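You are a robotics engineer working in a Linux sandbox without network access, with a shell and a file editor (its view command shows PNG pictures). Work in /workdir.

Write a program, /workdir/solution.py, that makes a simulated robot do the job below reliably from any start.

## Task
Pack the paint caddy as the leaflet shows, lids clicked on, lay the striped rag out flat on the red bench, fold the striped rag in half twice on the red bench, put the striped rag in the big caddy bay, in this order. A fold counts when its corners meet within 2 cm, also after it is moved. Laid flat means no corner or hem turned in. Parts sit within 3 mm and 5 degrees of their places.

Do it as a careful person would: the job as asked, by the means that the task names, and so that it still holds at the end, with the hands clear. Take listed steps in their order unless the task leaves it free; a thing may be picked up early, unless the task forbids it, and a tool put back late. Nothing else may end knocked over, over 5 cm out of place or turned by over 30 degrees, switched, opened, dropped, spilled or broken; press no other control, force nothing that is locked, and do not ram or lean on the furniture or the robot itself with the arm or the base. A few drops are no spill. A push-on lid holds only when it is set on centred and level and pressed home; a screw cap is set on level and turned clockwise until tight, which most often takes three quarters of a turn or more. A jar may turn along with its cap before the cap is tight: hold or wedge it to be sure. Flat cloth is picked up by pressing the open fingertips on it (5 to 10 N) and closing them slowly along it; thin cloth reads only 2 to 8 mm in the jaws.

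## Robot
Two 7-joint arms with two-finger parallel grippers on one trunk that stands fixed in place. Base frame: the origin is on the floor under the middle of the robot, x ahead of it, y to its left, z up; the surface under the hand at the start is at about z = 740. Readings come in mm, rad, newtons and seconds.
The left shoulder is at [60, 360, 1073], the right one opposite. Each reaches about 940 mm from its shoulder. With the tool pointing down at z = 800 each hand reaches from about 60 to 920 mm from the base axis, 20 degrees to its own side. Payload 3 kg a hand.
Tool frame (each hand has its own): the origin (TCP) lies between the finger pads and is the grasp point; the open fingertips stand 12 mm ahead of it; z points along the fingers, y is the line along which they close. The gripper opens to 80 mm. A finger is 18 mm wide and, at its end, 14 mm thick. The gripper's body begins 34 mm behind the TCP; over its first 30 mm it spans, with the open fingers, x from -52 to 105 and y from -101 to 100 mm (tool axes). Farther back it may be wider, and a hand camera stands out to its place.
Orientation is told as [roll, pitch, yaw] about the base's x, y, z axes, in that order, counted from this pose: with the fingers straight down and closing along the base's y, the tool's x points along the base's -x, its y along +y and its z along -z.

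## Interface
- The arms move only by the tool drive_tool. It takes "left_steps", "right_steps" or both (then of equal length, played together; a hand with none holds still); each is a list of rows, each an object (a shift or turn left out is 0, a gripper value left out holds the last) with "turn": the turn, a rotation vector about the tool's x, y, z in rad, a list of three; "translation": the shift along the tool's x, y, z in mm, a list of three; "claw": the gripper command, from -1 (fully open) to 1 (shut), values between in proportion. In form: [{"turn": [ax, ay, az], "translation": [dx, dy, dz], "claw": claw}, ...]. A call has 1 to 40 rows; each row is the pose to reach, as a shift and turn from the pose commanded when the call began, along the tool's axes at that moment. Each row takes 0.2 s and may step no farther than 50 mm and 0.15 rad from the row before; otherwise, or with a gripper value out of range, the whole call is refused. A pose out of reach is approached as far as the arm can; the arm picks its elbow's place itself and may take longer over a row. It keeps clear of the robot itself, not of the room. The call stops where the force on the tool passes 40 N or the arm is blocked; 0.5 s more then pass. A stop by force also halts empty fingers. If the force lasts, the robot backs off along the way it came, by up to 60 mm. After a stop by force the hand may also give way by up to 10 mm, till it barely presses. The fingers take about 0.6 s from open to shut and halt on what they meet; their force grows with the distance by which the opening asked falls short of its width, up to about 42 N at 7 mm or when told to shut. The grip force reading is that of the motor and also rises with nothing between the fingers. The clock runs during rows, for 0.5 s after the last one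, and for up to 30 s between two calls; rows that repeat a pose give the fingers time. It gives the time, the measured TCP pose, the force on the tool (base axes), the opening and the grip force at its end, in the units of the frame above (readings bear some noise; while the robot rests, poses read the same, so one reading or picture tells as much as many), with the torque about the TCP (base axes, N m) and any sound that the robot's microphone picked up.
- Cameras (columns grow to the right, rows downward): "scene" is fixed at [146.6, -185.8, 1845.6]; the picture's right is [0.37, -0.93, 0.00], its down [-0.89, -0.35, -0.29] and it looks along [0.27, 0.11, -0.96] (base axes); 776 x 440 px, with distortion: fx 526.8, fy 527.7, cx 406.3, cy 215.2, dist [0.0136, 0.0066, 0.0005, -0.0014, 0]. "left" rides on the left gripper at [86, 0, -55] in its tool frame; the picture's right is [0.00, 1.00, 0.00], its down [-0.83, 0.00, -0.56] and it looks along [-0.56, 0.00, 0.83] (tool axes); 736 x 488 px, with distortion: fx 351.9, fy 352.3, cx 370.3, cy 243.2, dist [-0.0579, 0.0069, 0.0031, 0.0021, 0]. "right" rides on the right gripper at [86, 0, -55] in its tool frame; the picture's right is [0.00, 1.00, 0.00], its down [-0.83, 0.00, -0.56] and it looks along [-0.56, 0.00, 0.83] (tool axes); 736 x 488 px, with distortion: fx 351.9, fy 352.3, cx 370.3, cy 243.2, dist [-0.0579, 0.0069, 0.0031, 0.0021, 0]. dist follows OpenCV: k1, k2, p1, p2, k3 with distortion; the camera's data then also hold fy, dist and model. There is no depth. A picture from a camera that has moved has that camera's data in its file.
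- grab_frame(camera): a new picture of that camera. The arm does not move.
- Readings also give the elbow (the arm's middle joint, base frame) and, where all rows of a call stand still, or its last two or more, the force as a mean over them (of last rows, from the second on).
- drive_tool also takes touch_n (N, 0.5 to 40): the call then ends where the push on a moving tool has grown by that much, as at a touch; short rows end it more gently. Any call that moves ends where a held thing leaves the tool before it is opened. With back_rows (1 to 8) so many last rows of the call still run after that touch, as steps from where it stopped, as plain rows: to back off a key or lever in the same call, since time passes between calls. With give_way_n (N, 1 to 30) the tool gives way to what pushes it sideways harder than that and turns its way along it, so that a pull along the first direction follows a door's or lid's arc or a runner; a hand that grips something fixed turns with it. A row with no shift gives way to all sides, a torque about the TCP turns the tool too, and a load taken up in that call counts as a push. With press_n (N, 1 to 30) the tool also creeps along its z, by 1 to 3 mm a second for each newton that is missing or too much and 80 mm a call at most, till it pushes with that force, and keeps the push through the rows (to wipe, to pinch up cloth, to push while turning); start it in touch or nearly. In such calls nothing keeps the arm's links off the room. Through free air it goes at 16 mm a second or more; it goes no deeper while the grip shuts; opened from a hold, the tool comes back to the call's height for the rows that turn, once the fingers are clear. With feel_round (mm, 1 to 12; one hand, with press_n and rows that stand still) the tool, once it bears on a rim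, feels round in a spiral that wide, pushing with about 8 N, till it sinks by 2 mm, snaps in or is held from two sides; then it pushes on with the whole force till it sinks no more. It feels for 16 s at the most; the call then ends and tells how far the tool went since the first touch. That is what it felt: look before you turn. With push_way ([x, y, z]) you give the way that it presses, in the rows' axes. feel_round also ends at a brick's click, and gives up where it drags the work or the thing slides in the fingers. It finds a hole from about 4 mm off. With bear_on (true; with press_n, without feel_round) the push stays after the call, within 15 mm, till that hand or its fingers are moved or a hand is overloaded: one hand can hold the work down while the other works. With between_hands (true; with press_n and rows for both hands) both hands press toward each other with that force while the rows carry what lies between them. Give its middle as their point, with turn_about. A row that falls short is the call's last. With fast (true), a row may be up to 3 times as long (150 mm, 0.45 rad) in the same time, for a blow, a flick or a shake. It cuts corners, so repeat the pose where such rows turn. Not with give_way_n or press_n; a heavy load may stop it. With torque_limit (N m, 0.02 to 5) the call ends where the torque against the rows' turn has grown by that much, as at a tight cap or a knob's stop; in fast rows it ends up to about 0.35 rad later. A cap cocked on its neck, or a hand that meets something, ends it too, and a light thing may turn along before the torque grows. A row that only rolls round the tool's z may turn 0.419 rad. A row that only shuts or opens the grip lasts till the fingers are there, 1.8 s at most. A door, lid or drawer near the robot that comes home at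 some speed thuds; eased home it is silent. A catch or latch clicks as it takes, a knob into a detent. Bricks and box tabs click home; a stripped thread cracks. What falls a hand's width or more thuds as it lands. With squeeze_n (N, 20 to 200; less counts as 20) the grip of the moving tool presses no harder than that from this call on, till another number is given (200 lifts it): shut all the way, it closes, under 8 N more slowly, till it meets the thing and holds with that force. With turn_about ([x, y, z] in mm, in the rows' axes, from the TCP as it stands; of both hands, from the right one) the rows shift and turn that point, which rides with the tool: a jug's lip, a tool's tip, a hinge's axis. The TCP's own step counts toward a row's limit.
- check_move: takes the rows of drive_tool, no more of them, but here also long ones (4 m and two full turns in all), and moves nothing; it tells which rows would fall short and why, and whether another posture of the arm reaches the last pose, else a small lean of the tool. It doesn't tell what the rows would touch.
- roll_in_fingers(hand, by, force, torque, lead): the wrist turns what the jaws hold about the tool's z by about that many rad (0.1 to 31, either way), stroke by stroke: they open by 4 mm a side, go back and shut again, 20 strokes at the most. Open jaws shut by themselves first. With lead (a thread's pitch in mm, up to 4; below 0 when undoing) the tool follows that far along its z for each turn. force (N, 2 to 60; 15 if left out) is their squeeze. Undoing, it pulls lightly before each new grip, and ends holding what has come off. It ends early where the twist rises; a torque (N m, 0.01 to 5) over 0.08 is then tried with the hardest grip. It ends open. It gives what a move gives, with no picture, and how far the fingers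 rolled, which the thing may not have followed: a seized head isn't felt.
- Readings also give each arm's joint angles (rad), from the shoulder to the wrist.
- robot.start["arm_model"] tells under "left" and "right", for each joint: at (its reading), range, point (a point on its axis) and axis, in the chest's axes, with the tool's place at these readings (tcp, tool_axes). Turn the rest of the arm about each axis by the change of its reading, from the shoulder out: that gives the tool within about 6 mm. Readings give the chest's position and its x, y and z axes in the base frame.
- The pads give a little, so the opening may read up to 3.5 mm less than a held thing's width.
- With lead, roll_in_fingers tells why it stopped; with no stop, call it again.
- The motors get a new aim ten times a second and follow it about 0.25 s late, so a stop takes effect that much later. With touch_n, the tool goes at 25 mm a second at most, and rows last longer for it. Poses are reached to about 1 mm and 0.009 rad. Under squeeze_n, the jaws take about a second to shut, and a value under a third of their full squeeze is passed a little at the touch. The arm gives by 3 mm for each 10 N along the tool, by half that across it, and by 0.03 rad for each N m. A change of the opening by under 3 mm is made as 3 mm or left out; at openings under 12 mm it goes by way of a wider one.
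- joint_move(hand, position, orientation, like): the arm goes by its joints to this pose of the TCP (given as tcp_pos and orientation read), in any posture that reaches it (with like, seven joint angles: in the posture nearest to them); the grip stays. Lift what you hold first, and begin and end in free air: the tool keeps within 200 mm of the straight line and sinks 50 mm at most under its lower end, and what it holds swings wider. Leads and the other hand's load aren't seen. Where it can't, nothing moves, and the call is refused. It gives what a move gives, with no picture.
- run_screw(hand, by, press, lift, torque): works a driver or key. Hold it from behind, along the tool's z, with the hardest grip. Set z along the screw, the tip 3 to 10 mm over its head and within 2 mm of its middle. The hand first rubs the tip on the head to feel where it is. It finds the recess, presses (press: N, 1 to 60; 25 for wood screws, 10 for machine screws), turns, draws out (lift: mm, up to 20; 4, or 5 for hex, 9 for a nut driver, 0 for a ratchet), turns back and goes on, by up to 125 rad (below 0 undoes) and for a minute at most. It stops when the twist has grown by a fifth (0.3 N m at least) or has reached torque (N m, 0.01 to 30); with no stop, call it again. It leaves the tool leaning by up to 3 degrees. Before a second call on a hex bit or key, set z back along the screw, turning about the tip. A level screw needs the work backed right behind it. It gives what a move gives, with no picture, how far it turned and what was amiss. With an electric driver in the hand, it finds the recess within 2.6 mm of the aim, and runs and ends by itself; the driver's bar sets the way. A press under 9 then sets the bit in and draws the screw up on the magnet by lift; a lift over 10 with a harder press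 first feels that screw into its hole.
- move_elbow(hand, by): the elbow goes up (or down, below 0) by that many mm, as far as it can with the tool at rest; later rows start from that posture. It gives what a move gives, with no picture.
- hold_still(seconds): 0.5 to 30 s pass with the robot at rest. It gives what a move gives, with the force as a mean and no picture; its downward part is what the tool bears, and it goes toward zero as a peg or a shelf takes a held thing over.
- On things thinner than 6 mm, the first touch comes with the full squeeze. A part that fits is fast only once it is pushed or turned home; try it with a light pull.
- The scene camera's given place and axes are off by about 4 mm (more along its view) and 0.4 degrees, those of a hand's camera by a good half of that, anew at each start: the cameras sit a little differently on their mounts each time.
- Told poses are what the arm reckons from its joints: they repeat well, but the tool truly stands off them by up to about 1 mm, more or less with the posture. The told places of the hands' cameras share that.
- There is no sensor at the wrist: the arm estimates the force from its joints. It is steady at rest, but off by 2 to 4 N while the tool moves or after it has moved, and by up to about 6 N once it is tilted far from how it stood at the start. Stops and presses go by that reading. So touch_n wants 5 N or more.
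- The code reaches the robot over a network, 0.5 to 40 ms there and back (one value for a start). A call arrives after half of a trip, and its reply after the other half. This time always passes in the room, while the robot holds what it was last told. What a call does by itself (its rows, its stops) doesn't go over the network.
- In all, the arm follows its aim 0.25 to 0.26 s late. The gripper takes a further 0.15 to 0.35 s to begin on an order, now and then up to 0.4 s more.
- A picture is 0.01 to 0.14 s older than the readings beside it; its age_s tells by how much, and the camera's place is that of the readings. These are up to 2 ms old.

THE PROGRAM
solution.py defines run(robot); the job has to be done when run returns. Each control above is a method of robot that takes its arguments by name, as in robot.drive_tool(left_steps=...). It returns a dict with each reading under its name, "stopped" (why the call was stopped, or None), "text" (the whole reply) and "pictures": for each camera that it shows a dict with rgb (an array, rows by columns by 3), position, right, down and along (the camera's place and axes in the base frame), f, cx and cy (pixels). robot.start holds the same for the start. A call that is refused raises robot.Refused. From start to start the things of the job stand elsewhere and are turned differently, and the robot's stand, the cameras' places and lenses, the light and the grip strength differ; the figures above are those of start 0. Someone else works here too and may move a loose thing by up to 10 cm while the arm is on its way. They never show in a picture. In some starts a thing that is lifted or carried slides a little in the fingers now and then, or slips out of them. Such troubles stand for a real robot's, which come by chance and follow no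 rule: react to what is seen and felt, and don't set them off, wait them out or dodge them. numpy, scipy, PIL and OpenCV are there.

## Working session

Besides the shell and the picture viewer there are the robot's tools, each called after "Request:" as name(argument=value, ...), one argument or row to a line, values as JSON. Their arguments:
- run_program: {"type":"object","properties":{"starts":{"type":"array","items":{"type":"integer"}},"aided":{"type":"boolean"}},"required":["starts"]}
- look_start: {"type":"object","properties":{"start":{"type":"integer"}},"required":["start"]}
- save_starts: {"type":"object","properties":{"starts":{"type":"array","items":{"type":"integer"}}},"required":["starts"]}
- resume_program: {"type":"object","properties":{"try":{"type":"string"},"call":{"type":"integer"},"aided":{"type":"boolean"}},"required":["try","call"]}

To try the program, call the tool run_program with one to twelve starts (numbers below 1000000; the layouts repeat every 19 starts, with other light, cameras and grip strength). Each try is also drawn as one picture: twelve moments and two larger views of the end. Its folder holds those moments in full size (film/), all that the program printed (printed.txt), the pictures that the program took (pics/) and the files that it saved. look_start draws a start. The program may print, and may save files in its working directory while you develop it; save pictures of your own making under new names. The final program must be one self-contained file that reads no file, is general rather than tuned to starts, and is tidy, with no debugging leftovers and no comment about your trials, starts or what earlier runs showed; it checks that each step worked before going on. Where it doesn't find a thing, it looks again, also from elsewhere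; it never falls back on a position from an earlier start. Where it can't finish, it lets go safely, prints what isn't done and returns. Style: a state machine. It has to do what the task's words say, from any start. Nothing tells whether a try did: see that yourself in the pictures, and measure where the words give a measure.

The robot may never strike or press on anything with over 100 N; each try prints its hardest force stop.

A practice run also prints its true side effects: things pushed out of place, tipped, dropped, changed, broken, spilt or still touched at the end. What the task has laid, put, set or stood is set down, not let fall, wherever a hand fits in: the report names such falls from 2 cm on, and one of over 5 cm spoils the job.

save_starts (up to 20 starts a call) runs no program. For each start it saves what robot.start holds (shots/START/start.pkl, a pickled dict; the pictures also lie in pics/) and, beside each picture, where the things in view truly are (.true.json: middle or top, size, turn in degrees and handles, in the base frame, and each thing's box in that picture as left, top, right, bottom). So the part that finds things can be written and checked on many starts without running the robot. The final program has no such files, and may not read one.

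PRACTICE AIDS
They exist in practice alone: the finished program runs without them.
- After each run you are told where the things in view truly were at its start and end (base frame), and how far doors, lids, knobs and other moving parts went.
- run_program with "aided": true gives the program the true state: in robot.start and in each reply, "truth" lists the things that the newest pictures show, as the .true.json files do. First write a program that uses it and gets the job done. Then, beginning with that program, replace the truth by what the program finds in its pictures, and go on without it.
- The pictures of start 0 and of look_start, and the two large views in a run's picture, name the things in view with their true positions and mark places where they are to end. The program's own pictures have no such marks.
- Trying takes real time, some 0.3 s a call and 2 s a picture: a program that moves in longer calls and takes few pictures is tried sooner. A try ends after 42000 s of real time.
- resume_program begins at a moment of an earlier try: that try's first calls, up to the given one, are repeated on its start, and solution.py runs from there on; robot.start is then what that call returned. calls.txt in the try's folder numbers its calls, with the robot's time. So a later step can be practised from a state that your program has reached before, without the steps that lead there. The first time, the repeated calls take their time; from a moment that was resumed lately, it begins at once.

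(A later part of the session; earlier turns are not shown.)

Request:
run_program(
  starts=[211,213,214,216,217,218,219,220,222,223,224,225],
  aided=true,
)

```text
start 211: the program ran to its end; ended at 1507 s after 929 calls; force stops 0; side effects: pc rag is still touched; picture: runs/062_start211/film.png
truly, at the start (base frame, mm): green sample pot middle [553.0, 485.0, 771.0], turned -116.0 degrees; blue sample pot middle [442.0, 314.0, 771.0], turned 169.0 degrees; yellow sample pot middle [570.0, 288.0, 771.0], turned -168.0 degrees; orange sample pot middle [464.0, 459.0, 771.0], turned -19.0 degrees; sash brush middle [495.0, 10.0, 748.0], turned -112.0 degrees; green pot lid middle [351.0, 315.0, 747.0], turned 71.0 degrees; blue pot lid middle [330.0, 97.0, 747.0], turned 6.0 degrees; yellow pot lid middle [344.0, 529.0, 747.0], turned 48.0 degrees; orange pot lid middle [370.0, 209.0, 747.0], turned -10.0 degrees; striped rag middle [627.0, 158.0, 759.0], its own corners [[521.0, 162.0, 741.0], [625.0, 206.0, 741.0], [793.0, 192.0, 741.0], [614.0, 206.0, 794.0]], 23% lying open; red bench top [620.0, 25.0, 740.0], turned -90.0 degrees; big caddy bay top [465.0, -181.0, 746.0], turned -90.0 degrees; leaflet middle [796.0, -240.0, 873.0], turned -98.0 degrees; paint caddy middle [465.0, -250.0, 758.0], turned -90.0 degrees
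truly, at the end (base frame, mm): green sample pot middle [363.0, -323.0, 777.0], turned -117.0 degrees; blue sample pot middle [430.0, -322.0, 777.0], turned 168.0 degrees; yellow sample pot middle [500.0, -323.0, 777.0], turned -170.0 degrees; sash brush middle [465.0, -386.0, 768.0], turned -90.0 degrees; green pot lid middle [363.0, -323.0, 806.0], turned 71.0 degrees; blue pot lid middle [430.0, -322.0, 806.0], turned 6.0 degrees; yellow pot lid middle [500.0, -323.0, 806.0], turned 50.0 degrees; striped rag middle [520.0, 335.0, 744.0], its own corners [[666.0, 517.0, 758.0], [471.0, 551.0, 743.0], [408.0, 134.0, 742.0], [584.0, 107.0, 741.0]], 79% lying open; red bench top [620.0, 25.0, 740.0], turned -90.0 degrees; big caddy bay top [465.0, -180.0, 746.0], turned -90.0 degrees; leaflet middle [796.0, -240.0, 873.0], turned -98.0 degrees; paint caddy middle [465.0, -249.0, 758.0], turned -90.0 degrees

start 213: the program ran to its end; ended at 1555 s after 997 calls; force stops 0; side effects: none; picture: runs/062_start213/film.png
truly, at the start (base frame, mm): green sample pot middle [681.0, 237.0, 771.0], turned -92.0 degrees; blue sample pot middle [508.0, 75.0, 771.0], turned 86.0 degrees; yellow sample pot middle [443.0, 447.0, 771.0], turned -145.0 degrees; orange sample pot middle [589.0, 295.0, 771.0], turned -28.0 degrees; sash brush middle [582.0, -127.0, 748.0], turned -87.0 degrees; green pot lid middle [570.0, 171.0, 747.0], turned 64.0 degrees; blue pot lid middle [472.0, -10.0, 747.0], turned -112.0 degrees; yellow pot lid middle [438.0, 229.0, 747.0], turned 106.0 degrees; orange pot lid middle [616.0, 415.0, 747.0], turned -107.0 degrees; striped rag middle [681.0, 46.0, 756.0], its own corners [[561.0, 56.0, 741.0], [642.0, 109.0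, 742.0], [836.0, 87.0, 741.0], [728.0, -31.0, 777.0]], 23% lying open; red bench top [720.0, -75.0, 740.0], turned -90.0 degrees; big caddy bay top [565.0, -281.0, 746.0], turned -90.0 degrees; paint caddy middle [565.0, -350.0, 758.0], turned -90.0 degrees; leaflet middle [850.0, -331.0, 873.0], turned -82.0 degrees
truly, at the end (base frame, mm): green sample pot middle [464.0, -425.0, 777.0], turned -95.0 degrees; blue sample pot middle [530.0, -424.0, 777.0], turned 85.0 degrees; yellow sample pot middle [600.0, -425.0, 777.0], turned -146.0 degrees; orange sample pot middle [668.0, -425.0, 777.0], turned -29.0 degrees; sash brush middle [567.0, -488.0, 768.0], turned -89.0 degrees; green pot lid middle [464.0, -425.0, 806.0], turned 110.0 degrees; blue pot lid middle [530.0, -424.0, 806.0], turned -113.0 degrees; yellow pot lid middle [600.0, -425.0, 806.0], turned 106.0 degrees; orange pot lid middle [668.0, -425.0, 806.0], turned -106.0 degrees; striped rag middle [508.0, 142.0, 745.0], its own corners [[449.0, 247.0, 749.0], [460.0, 263.0, 746.0], [472.0, 261.0, 746.0], [448.0, 244.0, 747.0]], 26% lying open; red bench top [720.0, -75.0, 740.0], turned -90.0 degrees; big caddy bay top [565.0, -281.0, 746.0], turned -90.0 degrees; paint caddy middle [565.0, -350.0, 758.0], turned -90.0 degrees; leaflet middle [850.0, -331.0, 873.0], turned -82.0 degrees

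start 214: the program ran to its end; ended at 1616 s after 1013 calls; force stops 0; side effects: none; picture: runs/062_start214/film.png
truly, at the start (base frame, mm): green sample pot middle [407.0, 326.0, 771.0], turned -139.0 degrees; blue sample pot middle [515.0, 496.0, 771.0], turned -39.0 degrees; yellow sample pot middle [701.0, 390.0, 771.0], turned -10.0 degrees; orange sample pot middle [664.0, 276.0, 771.0], turned -111.0 degrees; sash brush middle [525.0, -55.0, 748.0], turned 75.0 degrees; green pot lid middle [538.0, 240.0, 747.0], turned -62.0 degrees; blue pot lid middle [489.0, 83.0, 747.0], turned 46.0 degrees; yellow pot lid middle [530.0, 371.0, 747.0], turned -18.0 degrees; orange pot lid middle [428.0, 214.0, 747.0], turned -62.0 degrees; striped rag middle [681.0, 96.0, 756.0], its own corners [[561.0, 106.0, 741.0], [642.0, 159.0, 742.0], [836.0, 137.0, 741.0], [728.0, 19.0, 777.0]], 23% lying open; red bench top [720.0, -25.0, 740.0], turned -90.0 degrees; big caddy bay top [565.0, -231.0, 746.0], turned -90.0 degrees; paint caddy middle [565.0, -300.0, 758.0], turned -90.0 degrees; leaflet middle [921.0, -228.0, 873.0], turned -97.0 degrees
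truly, at the end (base frame, mm): green sample pot middle [460.0, -373.0, 777.0], turned -142.0 degrees; blue sample pot middle [530.0, -372.0, 777.0], turned -37.0 degrees; yellow sample pot middle [596.0, -374.0, 777.0], turned -12.0 degrees; orange sample pot middle [667.0, -374.0, 777.0], turned -111.0 degrees; sash brush middle [563.0, -437.0, 768.0], turned -90.0 degrees; green pot lid middle [460.0, -373.0, 806.0], turned -73.0 degrees; blue pot lid middle [530.0, -372.0, 806.0], turned 19.0 degrees; yellow pot lid middle [596.0, -374.0, 806.0], turned -18.0 degrees; orange pot lid middle [667.0, -374.0, 806.0], turned -63.0 degrees; striped rag middle [486.0, 158.0, 758.0], its own corners [[597.0, 121.0, 749.0], [546.0, 201.0, 741.0], [521.0, 203.0, 741.0], [521.0, 182.0, 745.0]], 19% lying open; red bench top [720.0, -25.0, 740.0], turned -90.0 degrees; big caddy bay top [564.0, -230.0, 746.0], turned -90.0 degrees; paint caddy middle [564.0, -299.0, 758.0], turned -90.0 degrees

start 216: the program ran to its end; ended at 1453 s after 901 calls; force stops 0; side effects: none; picture: runs/062_start216/film.png
truly, at the start (base frame, mm): green sample pot middle [509.0, 517.0, 771.0], turned 143.0 degrees; blue sample pot middle [616.0, 440.0, 771.0], turned 124.0 degrees; yellow sample pot middle [719.0, 365.0, 771.0], turned -21.0 degrees; orange sample pot middle [662.0, 254.0, 771.0], turned -140.0 degrees; sash brush middle [563.0, 48.0, 748.0], turned -96.0 degrees; green pot lid middle [397.0, 218.0, 747.0], turned 58.0 degrees; blue pot lid middle [437.0, 344.0, 747.0], turned 112.0 degrees; yellow pot lid middle [532.0, 331.0, 747.0], turned 39.0 degrees; orange pot lid middle [502.0, 223.0, 747.0], turned -139.0 degrees; striped rag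 middle [689.0, 161.0, 758.0], its own corners [[598.0, 166.0, 741.0], [647.0, 205.0, 741.0], [834.0, 206.0, 741.0], [650.0, 69.0, 741.0]], 26% lying open; red bench top [720.0, 25.0, 740.0], turned -90.0 degrees; big caddy bay top [565.0, -181.0, 746.0], turned -90.0 degrees; paint caddy middle [565.0, -250.0, 758.0], turned -90.0 degrees
truly, at the end (base frame, mm): green sample pot middle [464.0, -323.0, 777.0], turned 144.0 degrees; blue sample pot middle [532.0, -323.0, 777.0], turned 124.0 degrees; yellow sample pot middle [599.0, -324.0, 777.0], turned -20.0 degrees; orange sample pot middle [668.0, -323.0, 777.0], turned 153.0 degrees; sash brush middle [565.0, -387.0, 768.0], turned -90.0 degrees; green pot lid middle [464.0, -323.0, 806.0], turned 58.0 degrees; blue pot lid middle [532.0, -323.0, 806.0], turned 111.0 degrees; yellow pot lid middle [599.0, -324.0, 806.0], turned 30.0 degrees; orange pot lid middle [668.0, -323.0, 806.0], turned -134.0 degrees; striped rag middle [573.0, 294.0, 742.0], its own corners [[684.0, 74.0, 741.0], [421.0, 91.0, 750.0], [439.0, 517.0, 746.0], [729.0, 503.0, 741.0]], 97% lying open; red bench top [720.0, 25.0, 740.0], turned -90.0 degrees; big caddy bay top [565.0, -180.0, 746.0], turned -90.0 degrees; paint caddy middle [565.0, -249.0, 758.0], turned -90.0 degrees

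start 217: the program ran to its end; ended at 1656 s after 1005 calls; force stops 0; side effects: pc rag is still touched; picture: runs/062_start217/film.png
truly, at the start (base frame, mm): green sample pot middle [544.0, 562.0, 771.0], turned 48.0 degrees; blue sample pot middle [455.0, 542.0, 771.0], turned -68.0 degrees; yellow sample pot middle [769.0, 431.0, 771.0], turned -11.0 degrees; orange sample pot middle [783.0, 342.0, 771.0], turned 138.0 degrees; sash brush middle [666.0, 72.0, 748.0], turned 72.0 degrees; green pot lid middle [476.0, 427.0, 747.0], turned -121.0 degrees; blue pot lid middle [467.0, 184.0, 747.0], turned -8.0 degrees; yellow pot lid middle [574.0, 430.0, 747.0], turned -164.0 degrees; orange pot lid middle [565.0, 198.0, 747.0], turned -96.0 degrees; striped rag middle [731.0, 196.0, 756.0], its own corners [[611.0, 206.0, 741.0], [692.0, 259.0, 742.0], [886.0, 237.0, 741.0], [778.0, 119.0, 777.0]], 23% lying open; red bench top [770.0, 75.0, 740.0], turned -90.0 degrees; big caddy bay top [615.0, -131.0, 746.0], turned -90.0 degrees; paint caddy middle [615.0, -200.0, 758.0], turned -90.0 degrees
truly, at the end (base frame, mm): green sample pot middle [514.0, -274.0, 777.0], turned 49.0 degrees; blue sample pot middle [582.0, -273.0, 777.0], turned -69.0 degrees; yellow sample pot middle [650.0, -274.0, 777.0], turned -11.0 degrees; orange sample pot middle [719.0, -274.0, 777.0], turned 172.0 degrees; sash brush middle [614.0, -337.0, 768.0], turned -90.0 degrees; green pot lid middle [514.0, -274.0, 806.0], turned -121.0 degrees; blue pot lid middle [582.0, -273.0, 806.0], turned -9.0 degrees; yellow pot lid middle [650.0, -274.0, 806.0], turned -164.0 degrees; orange pot lid middle [719.0, -274.0, 806.0], turned -106.0 degrees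; striped rag middle [519.0, 289.0, 744.0], its own corners [[454.0, 37.0, 750.0], [653.0, 202.0, 741.0], [493.0, 519.0, 741.0], [632.0, 400.0, 765.0]], 57% lying open; red bench top [770.0, 75.0, 740.0], turned -90.0 degrees; paint caddy middle [615.0, -199.0, 758.0], turned -90.0 degrees

start 218: the program ran to its end; ended at 1565 s after 948 calls; force stops 1, the hardest at 40 N; side effects: pc rag is still touched; picture: runs/062_start218/film.png
truly, at the start (base frame, mm): green sample pot middle [479.0, 191.0, 771.0], turned -9.0 degrees; blue sample pot middle [604.0, 316.0, 771.0], turned -62.0 degrees; yellow sample pot middle [380.0, 408.0, 771.0], turned -61.0 degrees; orange sample pot middle [456.0, 80.0, 771.0], turned 76.0 degrees; sash brush middle [486.0, -114.0, 748.0], turned -90.0 degrees; green pot lid middle [582.0, 219.0, 747.0], turned -164.0 degrees; blue pot lid middle [461.0, -21.0, 747.0], turned -41.0 degrees; yellow pot lid middle [524.0, 444.0, 747.0], turned -158.0 degrees; orange pot lid middle [459.0, 313.0, 747.0], turned 36.0 degrees; striped rag middle [631.0, 46.0, 756.0], its own corners [[511.0, 56.0, 741.0], [592.0, 109.0, 742.0], [786.0, 87.0, 741.0], [678.0, -31.0, 777.0]], 23% lying open; red bench top [670.0, -75.0, 740.0], turned -90.0 degrees; big caddy bay top [515.0, -281.0, 746.0], turned -90.0 degrees; leaflet middle [778.0, -428.0, 873.0], turned -90.0 degrees; paint caddy middle [515.0, -350.0, 758.0], turned -90.0 degrees
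truly, at the end (base frame, mm): green sample pot middle [413.0, -424.0, 777.0], turned -10.0 degrees; blue sample pot middle [482.0, -423.0, 777.0], turned -62.0 degrees; yellow sample pot middle [550.0, -424.0, 777.0], turned -59.0 degrees; orange sample pot middle [618.0, -423.0, 777.0], turned 77.0 degrees; sash brush middle [514.0, -487.0, 768.0], turned -90.0 degrees; green pot lid middle [413.0, -424.0, 806.0], turned 173.0 degrees; blue pot lid middle [482.0, -423.0, 806.0], turned -52.0 degrees; yellow pot lid middle [550.0, -424.0, 806.0], turned -169.0 degrees; orange pot lid middle [618.0, -423.0, 806.0], turned 25.0 degrees; striped rag middle [567.0, 226.0, 744.0], its own corners [[518.0, 423.0, 769.0], [682.0, 423.0, 748.0], [660.0, 1.0, 741.0], [480.0, 46.0, 765.0]], 77% lying open; red bench top [670.0, -75.0, 740.0], turned -90.0 degrees; paint caddy middle [515.0, -349.0, 758.0], turned -90.0 degrees

start 219: the program ran to its end; ended at 1556 s after 951 calls; force stops 2, the hardest at 63 N; side effects: pc rag is still touched; picture: runs/062_start219/film.png
truly, at the start (base frame, mm): green sample pot middle [347.0, 362.0, 771.0], turned -130.0 degrees; blue sample pot middle [376.0, 480.0, 771.0], turned 117.0 degrees; yellow sample pot middle [636.0, 238.0, 771.0], turned 118.0 degrees; orange sample pot middle [482.0, 471.0, 771.0], turned 11.0 degrees; sash brush middle [406.0, -22.0, 748.0], turned 115.0 degrees; green pot lid middle [337.0, 268.0, 747.0], turned -8.0 degrees; blue pot lid middle [379.0, 97.0, 747.0], turned 55.0 degrees; yellow pot lid middle [503.0, 225.0, 747.0], turned 122.0 degrees; orange pot lid middle [356.0, 186.0, 747.0], turned -83.0 degrees; striped rag middle [581.0, 96.0, 756.0],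 its own corners [[461.0, 106.0, 741.0], [543.0, 159.0, 742.0], [736.0, 137.0, 741.0], [628.0, 19.0, 777.0]], 23% lying open; red bench top [620.0, -25.0, 740.0], turned -90.0 degrees; big caddy bay top [465.0, -231.0, 746.0], turned -90.0 degrees; leaflet middle [755.0, -344.0, 873.0], turned -90.0 degrees; paint caddy middle [465.0, -300.0, 758.0], turned -90.0 degrees
truly, at the end (base frame, mm): green sample pot middle [362.0, -374.0, 777.0], turned -131.0 degrees; blue sample pot middle [432.0, -372.0, 777.0], turned 118.0 degrees; yellow sample pot middle [499.0, -373.0, 777.0], turned 69.0 degrees; orange sample pot middle [566.0, -373.0, 777.0], turned 11.0 degrees; sash brush middle [467.0, -436.0, 768.0], turned -90.0 degrees; green pot lid middle [362.0, -374.0, 806.0], turned 104.0 degrees; blue pot lid middle [432.0, -372.0, 806.0], turned 77.0 degrees; yellow pot lid middle [499.0, -373.0, 806.0], turned 178.0 degrees; orange pot lid middle [566.0, -373.0, 806.0], turned -83.0 degrees; striped rag middle [445.0, 270.0, 754.0], its own corners [[469.0, 211.0, 741.0], [423.0, 57.0, 741.0], [455.0, 307.0, 748.0], [474.0, 505.0, 791.0]], 59% lying open; red bench top [620.0, -25.0, 740.0], turned -90.0 degrees; big caddy bay top [465.0, -229.0, 746.0], turned -90.0 degrees

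start 220: the program ran to its end; ended at 1543 s after 908 calls; force stops 4, the hardest at 58 N; side effects: none; picture: runs/062_start220/film.png
truly, at the start (base frame, mm): green sample pot middle [474.0, 282.0, 771.0], turned 70.0 degrees; blue sample pot middle [694.0, 164.0, 771.0], turned 98.0 degrees; yellow sample pot middle [354.0, 274.0, 771.0], turned 61.0 degrees; orange sample pot middle [591.0, 254.0, 771.0], turned -137.0 degrees; sash brush middle [383.0, -32.0, 748.0], turned 179.0 degrees; green pot lid middle [384.0, 176.0, 747.0], turned 130.0 degrees; blue pot lid middle [295.0, 27.0, 747.0], turned 126.0 degrees; yellow pot lid middle [479.0, 426.0, 747.0], turned 64.0 degrees; orange pot lid middle [539.0, -80.0, 747.0], turned -43.0 degrees; striped rag middle [581.0, 46.0, 756.0], its own corners [[461.0, 56.0, 741.0], [542.0, 109.0, 742.0], [736.0, 87.0, 741.0], [628.0, -31.0, 777.0]], 23% lying open; red bench top [620.0, -75.0, 740.0], turned -90.0 degrees; big caddy bay top [465.0, -281.0, 746.0], turned -90.0 degrees; leaflet middle [806.0, -305.0, 873.0], turned -104.0 degrees; paint caddy middle [465.0, -350.0, 758.0], turned -90.0 degrees
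truly, at the end (base frame, mm): green sample pot middle [362.0, -424.0, 777.0], turned 70.0 degrees; blue sample pot middle [431.0, -423.0, 777.0], turned 98.0 degrees; orange sample pot middle [568.0, -423.0, 777.0], turned -137.0 degrees; sash brush middle [467.0, -488.0, 768.0], turned -90.0 degrees; green pot lid middle [362.0, -424.0, 806.0], turned 130.0 degrees; blue pot lid middle [431.0, -423.0, 806.0], turned 126.0 degrees; yellow pot lid middle [499.0, -425.0, 806.0], turned 64.0 degrees; orange pot lid middle [568.0, -423.0, 806.0], turned -89.0 degrees; striped rag middle [597.0, 252.0, 742.0], its own corners [[769.0, 444.0, 745.0], [517.0, 463.0, 741.0], [431.0, 57.0, 756.0], [698.0, 41.0, 741.0]], 97% lying open; red bench top [620.0, -75.0, 740.0], turned -90.0 degrees; big caddy bay top [465.0, -280.0, 746.0], turned -90.0 degrees; paint caddy middle [465.0, -349.0, 758.0], turned -90.0 degrees; leaflet middle [806.0, -305.0, 873.0], turned -104.0 degrees

start 222: the program ran to its end; ended at 1497 s after 953 calls; force stops 0; side effects: none; picture: runs/062_start222/film.png
truly, at the start (base frame, mm): green sample pot middle [774.0, 391.0, 771.0], turned 17.0 degrees; blue sample pot middle [520.0, 525.0, 771.0], turned 135.0 degrees; yellow sample pot middle [657.0, 419.0, 771.0], turned -12.0 degrees; orange sample pot middle [699.0, 304.0, 771.0], turned 152.0 degrees; sash brush middle [584.0, 47.0, 748.0], turned -76.0 degrees; green pot lid middle [552.0, 334.0, 747.0], turned -31.0 degrees; blue pot lid middle [496.0, 207.0, 747.0], turned 54.0 degrees; yellow pot lid middle [434.0, 363.0, 747.0], turned 84.0 degrees; orange pot lid middle [407.0, 240.0, 747.0], turned -81.0 degrees; striped rag middle [669.0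, 177.0, 761.0], its own corners [[555.0, 180.0, 741.0], [632.0, 237.0, 741.0], [817.0, 233.0, 741.0], [674.0, 68.0, 755.0]], 24% lying open; red bench top [720.0, 75.0, 740.0], turned -90.0 degrees; big caddy bay top [565.0, -131.0, 746.0], turned -90.0 degrees; paint caddy middle [565.0, -200.0, 758.0], turned -90.0 degrees; leaflet middle [878.0, -270.0, 873.0], turned -73.0 degrees
truly, at the end (base frame, mm): green sample pot middle [464.0, -273.0, 777.0], turned 17.0 degrees; blue sample pot middle [531.0, -273.0, 777.0], turned 136.0 degrees; yellow sample pot middle [600.0, -274.0, 777.0], turned -11.0 degrees; orange sample pot middle [667.0, -273.0, 777.0], turned 152.0 degrees; sash brush middle [566.0, -338.0, 768.0], turned -90.0 degrees; green pot lid middle [464.0, -273.0, 806.0], turned -33.0 degrees; blue pot lid middle [531.0, -273.0, 806.0], turned 55.0 degrees; yellow pot lid middle [600.0, -274.0, 806.0], turned 80.0 degrees; orange pot lid middle [667.0, -273.0, 806.0], turned -79.0 degrees; striped rag middle [562.0, -134.0, 751.0], its own corners [[661.0, -57.0, 755.0], [661.0, -59.0, 748.0], [659.0, -58.0, 747.0], [662.0, -69.0, 753.0]], 25% lying open; red bench top [720.0, 75.0, 740.0], turned -90.0 degrees; big caddy bay top [565.0, -130.0, 746.0], turned -90.0 degrees; paint caddy middle [565.0, -199.0, 758.0], turned -90.0 degrees; leaflet middle [878.0, -270.0, 873.0], turned -73.0 degrees

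start 223: the program ran to its end; ended at 1518 s after 923 calls; force stops 0; side effects: pc rag is still touched; picture: runs/062_start223/film.png
truly, at the start (base frame, mm): green sample pot middle [765.0, 358.0, 771.0], turned 48.0 degrees; blue sample pot middle [401.0, 142.0, 771.0], turned 3.0 degrees; yellow sample pot middle [485.0, 227.0, 771.0], turned -152.0 degrees; orange sample pot middle [407.0, 424.0, 771.0], turned -97.0 degrees; sash brush middle [474.0, -41.0, 748.0], turned -179.0 degrees; green pot lid middle [392.0, 244.0, 747.0], turned -120.0 degrees; blue pot lid middle [655.0, 274.0, 747.0], turned 152.0 degrees; yellow pot lid middle [625.0, 414.0, 747.0], turned 149.0 degrees; orange pot lid middle [403.0, -78.0, 747.0], turned -96.0 degrees; striped rag middle [631.0, 46.0, 756.0], its own corners [[511.0, 56.0, 741.0], [592.0, 109.0, 742.0], [786.0, 87.0, 741.0], [678.0, -31.0, 777.0]], 23% lying open; red bench top [670.0, -75.0, 740.0], turned -90.0 degrees; big caddy bay top [515.0, -281.0, 746.0], turned -90.0 degrees; paint caddy middle [515.0, -350.0, 758.0], turned -90.0 degrees; leaflet middle [841.0, -385.0, 873.0], turned -98.0 degrees
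truly, at the end (base frame, mm): green sample pot middle [413.0, -423.0, 777.0], turned 48.0 degrees; blue sample pot middle [480.0, -423.0, 777.0], turned 3.0 degrees; yellow sample pot middle [550.0, -423.0, 777.0], turned -152.0 degrees; orange sample pot middle [617.0, -423.0, 777.0], turned -102.0 degrees; sash brush middle [515.0, -487.0, 768.0], turned -90.0 degrees; green pot lid middle [413.0, -423.0, 806.0], turned -120.0 degrees; blue pot lid middle [480.0, -423.0, 806.0], turned 152.0 degrees; yellow pot lid middle [550.0, -423.0, 806.0], turned 149.0 degrees; orange pot lid middle [617.0, -423.0, 806.0], turned -103.0 degrees; striped rag middle [583.0, 234.0, 743.0], its own corners [[658.0, 7.0, 756.0], [416.0, 43.0, 744.0], [474.0, 467.0, 748.0], [718.0, 428.0, 756.0]], 90% lying open; red bench top [670.0, -75.0, 740.0], turned -90.0 degrees; big caddy bay top [515.0, -279.0, 746.0], turned -90.0 degrees; leaflet middle [841.0, -385.0, 873.0], turned -98.0 degrees; carpenters pencil middle [1137.0, 556.0, 761.0], turned 120.0 degrees; paint caddy middle [515.0, -348.0, 758.0], turned -90.0 degrees

start 224: the program ran to its end; ended at 1570 s after 987 calls; force stops 0; side effects: pc rag is still touched; picture: runs/062_start224/film.png
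truly, at the start (base frame, mm): green sample pot middle [600.0, 513.0, 771.0], turned 169.0 degrees; blue sample pot middle [857.0, 444.0, 771.0], turned 175.0 degrees; yellow sample pot middle [487.0, 220.0, 771.0], turned 29.0 degrees; orange sample pot middle [804.0, 340.0, 771.0], turned -88.0 degrees; sash brush middle [544.0, 30.0, 748.0], turned -99.0 degrees; green pot lid middle [640.0, 424.0, 747.0], turned 7.0 degrees; blue pot lid middle [528.0, 128.0, 747.0], turned -65.0 degrees; yellow pot lid middle [469.0, 567.0, 747.0], turned 144.0 degrees; orange pot lid middle [542.0, 321.0, 747.0], turned -140.0 degrees; striped rag middle [731.0, 196.0, 756.0], its own corners [[611.0, 206.0, 741.0], [693.0, 259.0, 742.0], [886.0, 237.0, 741.0], [778.0, 119.0, 777.0]], 23% lying open; red bench top [770.0, 75.0, 740.0], turned -90.0 degrees; big caddy bay top [615.0, -131.0, 746.0], turned -90.0 degrees; paint caddy middle [615.0, -200.0, 758.0], turned -90.0 degrees; leaflet middle [935.0, -250.0, 873.0], turned -86.0 degrees
truly, at the end (base frame, mm): green sample pot middle [513.0, -274.0, 777.0], turned 168.0 degrees; blue sample pot middle [581.0, -273.0, 777.0], turned 174.0 degrees; yellow sample pot middle [650.0, -274.0, 777.0], turned 30.0 degrees; orange sample pot middle [718.0, -274.0, 777.0], turned -87.0 degrees; sash brush middle [615.0, -337.0, 768.0], turned -89.0 degrees; green pot lid middle [513.0, -274.0, 806.0], turned 7.0 degrees; blue pot lid middle [581.0, -273.0, 806.0], turned -66.0 degrees; yellow pot lid middle [650.0, -274.0, 806.0], turned 145.0 degrees; orange pot lid middle [718.0, -274.0, 806.0], turned -139.0 degrees; striped rag middle [602.0, 365.0, 755.0], its own corners [[625.0, 595.0, 794.0], [652.0, 334.0, 755.0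], [578.0, 173.0, 749.0], [522.0, 230.0, 748.0]], 34% lying open; red bench top [770.0, 75.0, 740.0], turned -90.0 degrees; big caddy bay top [615.0, -130.0, 746.0], turned -90.0 degrees

start 225: the program ran to its end; ended at 1543 s after 1008 calls; force stops 1, the hardest at 40 N; side effects: none; picture: runs/062_start225/film.png
truly, at the start (base frame, mm): green sample pot middle [728.0, 128.0, 771.0], turned 36.0 degrees; blue sample pot middle [487.0, 106.0, 771.0], turned -89.0 degrees; yellow sample pot middle [515.0, 263.0, 771.0], turned -94.0 degrees; orange sample pot middle [611.0, 190.0, 771.0], turned 124.0 degrees; sash brush middle [615.0, -186.0, 748.0], turned -84.0 degrees; green pot lid middle [428.0, 211.0, 747.0], turned -63.0 degrees; blue pot lid middle [530.0, -101.0, 747.0], turned 18.0 degrees; yellow pot lid middle [624.0, 292.0, 747.0], turned 100.0 degrees; orange pot lid middle [432.0, -90.0, 747.0], turned 167.0 degrees; striped rag middle [699.0, 20.0, 758.0], its own corners [[577.0, 33.0, 741.0], [664.0, 85.0, 741.0], [828.0, 89.0, 741.0], [697.0, 5.0, 786.0]], 22% lying open; red bench top [720.0, -125.0, 740.0], turned -90.0 degrees; big caddy bay top [565.0, -331.0, 746.0], turned -90.0 degrees; paint caddy middle [565.0, -400.0, 758.0], turned -90.0 degrees; leaflet middle [884.0, -395.0, 873.0], turned -100.0 degrees
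truly, at the end (base frame, mm): green sample pot middle [463.0, -476.0, 777.0], turned -78.0 degrees; blue sample pot middle [531.0, -476.0, 777.0], turned -89.0 degrees; yellow sample pot middle [599.0, -476.0, 777.0], turned -93.0 degrees; orange sample pot middle [667.0, -477.0, 777.0], turned 122.0 degrees; sash brush middle [565.0, -541.0, 768.0], turned -89.0 degrees; green pot lid middle [463.0, -476.0, 806.0], turned -63.0 degrees; blue pot lid middle [531.0, -476.0, 806.0], turned 20.0 degrees; yellow pot lid middle [599.0, -476.0, 806.0], turned 102.0 degrees; orange pot lid middle [667.0, -477.0, 806.0], turned 169.0 degrees; striped rag middle [570.0, -335.0, 751.0], its own corners [[674.0, -262.0, 755.0], [666.0, -261.0, 752.0], [672.0, -266.0, 748.0], [676.0, -265.0, 754.0]], 26% lying open; red bench top [720.0, -125.0, 740.0], turned -90.0 degrees; big caddy bay top [565.0, -333.0, 746.0], turned -90.0 degrees; paint caddy middle [565.0, -402.0, 758.0], turned -90.0 degrees; leaflet middle [884.0, -395.0, 873.0], turned -100.0 degrees
```

```bash
cd /workdir; df -h /workdir | tail -1; cp -r runs/062_start* data/; for d in data/062_start*; do echo -n "${d: -3} "; grep -E "^(==|Setback|CRASH|RAG again|Done)" $d/printed.txt | awk '{ if ($1=="==") { k=$2; if (k=="HANG_RAG") printf "H"; else if (k=="SPAN_RAG") printf "N"; else if (k=="SPREAD_RAG") printf "S"; else if (k=="SMOOTH_RAG") printf "."; else if (k=="FOLD_ONCE") printf " 1 "; else if (k=="FOLD_TWICE") printf "2 "; else if (k=="STOW_RAG") printf "w"; else if (k=="TURN_RAG") printf "t"; else if (k=="CHECK_BAY") printf "B "; else if (k=="CENTRE_RAG") printf "c"; else if (k=="UNCURL_RAG") printf "u"; else if (k=="RECOVER") printf "R"; else if (k=="READ_RAG" && !f) {f=1; printf "[%s] ", $NF} } else if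 ($1=="Setback") printf "!"; else if ($1=="CRASH") printf " X"; else printf " DONE " }'; echo; done; grep -h "^Setback" data/062_start*/printed.txt | cut -c1-110 | sort | uniq -c; grep -h "^CRASH" data/062_start*/printed.txt | grep -v "RuntimeError: cap" | cut -c1-600
```

```text
/dev/vda        252G   33G   49G  41% /
211 [439] HNS. 1 2 uwtwB cB HNSSS. 1 2 uwtwB cB HHN!RHNSHNHNSS X
213 [381] H!RHHNS. 1 2 uwtwB cB HHNS. 1 2 uwtwB cB  DONE H!RHH!RHHNS.S. 1 2 uH X
214 !R!R[541] HH!RHHNS.SS.S.HNSS. 1 2 uHHHNS.S. 1 2 uwtwB H X
216 !R[497] HNSS. 1 2 uwtwB cB HHHH!RHNHNS. 1 2 uHNSS. X
217 [413] HNS. 1 2 HHHHNSS.S.S.HNS. 1 S. 1 HNS.S. 1 2 HHHNS X
218 [373] H!RHN!RHNS. 1 HNSSSSHNH!RHNSS.SSHNSS.SS.HNSS X
219 [445] HNSSS. 1 2 uHNSS. 1 2 uHNSS.SSHNSS!R!RHNHN X
220 [401] HNS!RHN!R!R!R!RHNHNHNSS.S.S. 1 2 uHN!RS!RHHNHNSS. X
222 [449] HNS.S!RS. 1 2 uwtwB  DONE HHHNHN!RHNSSSSHNSS. 1 2 uwtwB  DONE 
223 [403] HHNSS. 1 HHHNS!RHNSS.S.S.HNS!RHNSSSSHNSS X
224 !R!R[480] H!RHH!RHNS!RSS. 1 2 uHHNS!RHHNSSS.S. 1 2 uHHHN X
225 !R!R[466] HNSSSSHNSS.S.S. 1 2 uwtwB cB  DONE HHHHNSS. 1 2 uwtwB  DONE 
      1 Setback in FIT_LID: the blue lid does not click on
      1 Setback in FIT_LID: the move was stopped (stopped in row 4 (right hand): the held thing left the tool; the com
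      1 Setback in HANG_RAG: the move was stopped (stopped in row 28 (left hand): the held thing left the tool; the co
      1 Setback in HANG_RAG: the move was stopped (stopped in row 4 (left hand): the held thing left the tool; the com
      7 Setback in HANG_RAG: the rag is not in the left hand
      1 Setback in LAY_BRUSH: the move was stopped (stopped in row 5 (right hand): the held thing left the tool; the c
      2 Setback in READ_RAG: the move was stopped (stopped in row 1 (left hand): the force on the tool passed its limi
      2 Setback in READ_RAG: the move was stopped (stopped in row 5 (left hand): the force on the tool passed its limi
      1 Setback in READ_RAG: the move was stopped (stopped in row 7 (left hand): the force on the tool passed its limi
      1 Setback in READ_RAG: the move was stopped (stopped in row 8 (left hand): the force on the tool passed its limi
      1 Setback in READ_RAG: the rag is not in the left hand
      1 Setback in READ_RAG: the rag is not in the right hand
      1 Setback in SEAT_POT: the move was stopped (stopped in row 5 (right hand): the held thing left the tool; the co
      1 Setback in SET_DOWN: the move was stopped (stopped in row 12 (left hand): the held thing left the tool; the co
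      1 Setback in SET_DOWN: the move was stopped (stopped in row 7 (left hand): the held thing left the tool; the com
      2 Setback in SPAN_RAG: a hand fell short of its aim
      1 Setback in SPAN_RAG: the rag is not in the right hand
      1 Setback in SPREAD_RAG: the move was stopped (stopped in row 13 (right hand): the held thing left the tool; the
      1 Setback in SPREAD_RAG: the move was stopped (stopped in row 4 (left hand): the held thing left the tool; the c
      1 Setback in SPREAD_RAG: the rag is not in the right hand
      3 Setback in SPREAD_RAG: the rag's edge does not come taut
      1 Setback in TRIM_BRUSH: the move was stopped (stopped in row 3 (right hand): the force on the tool passed its l
```

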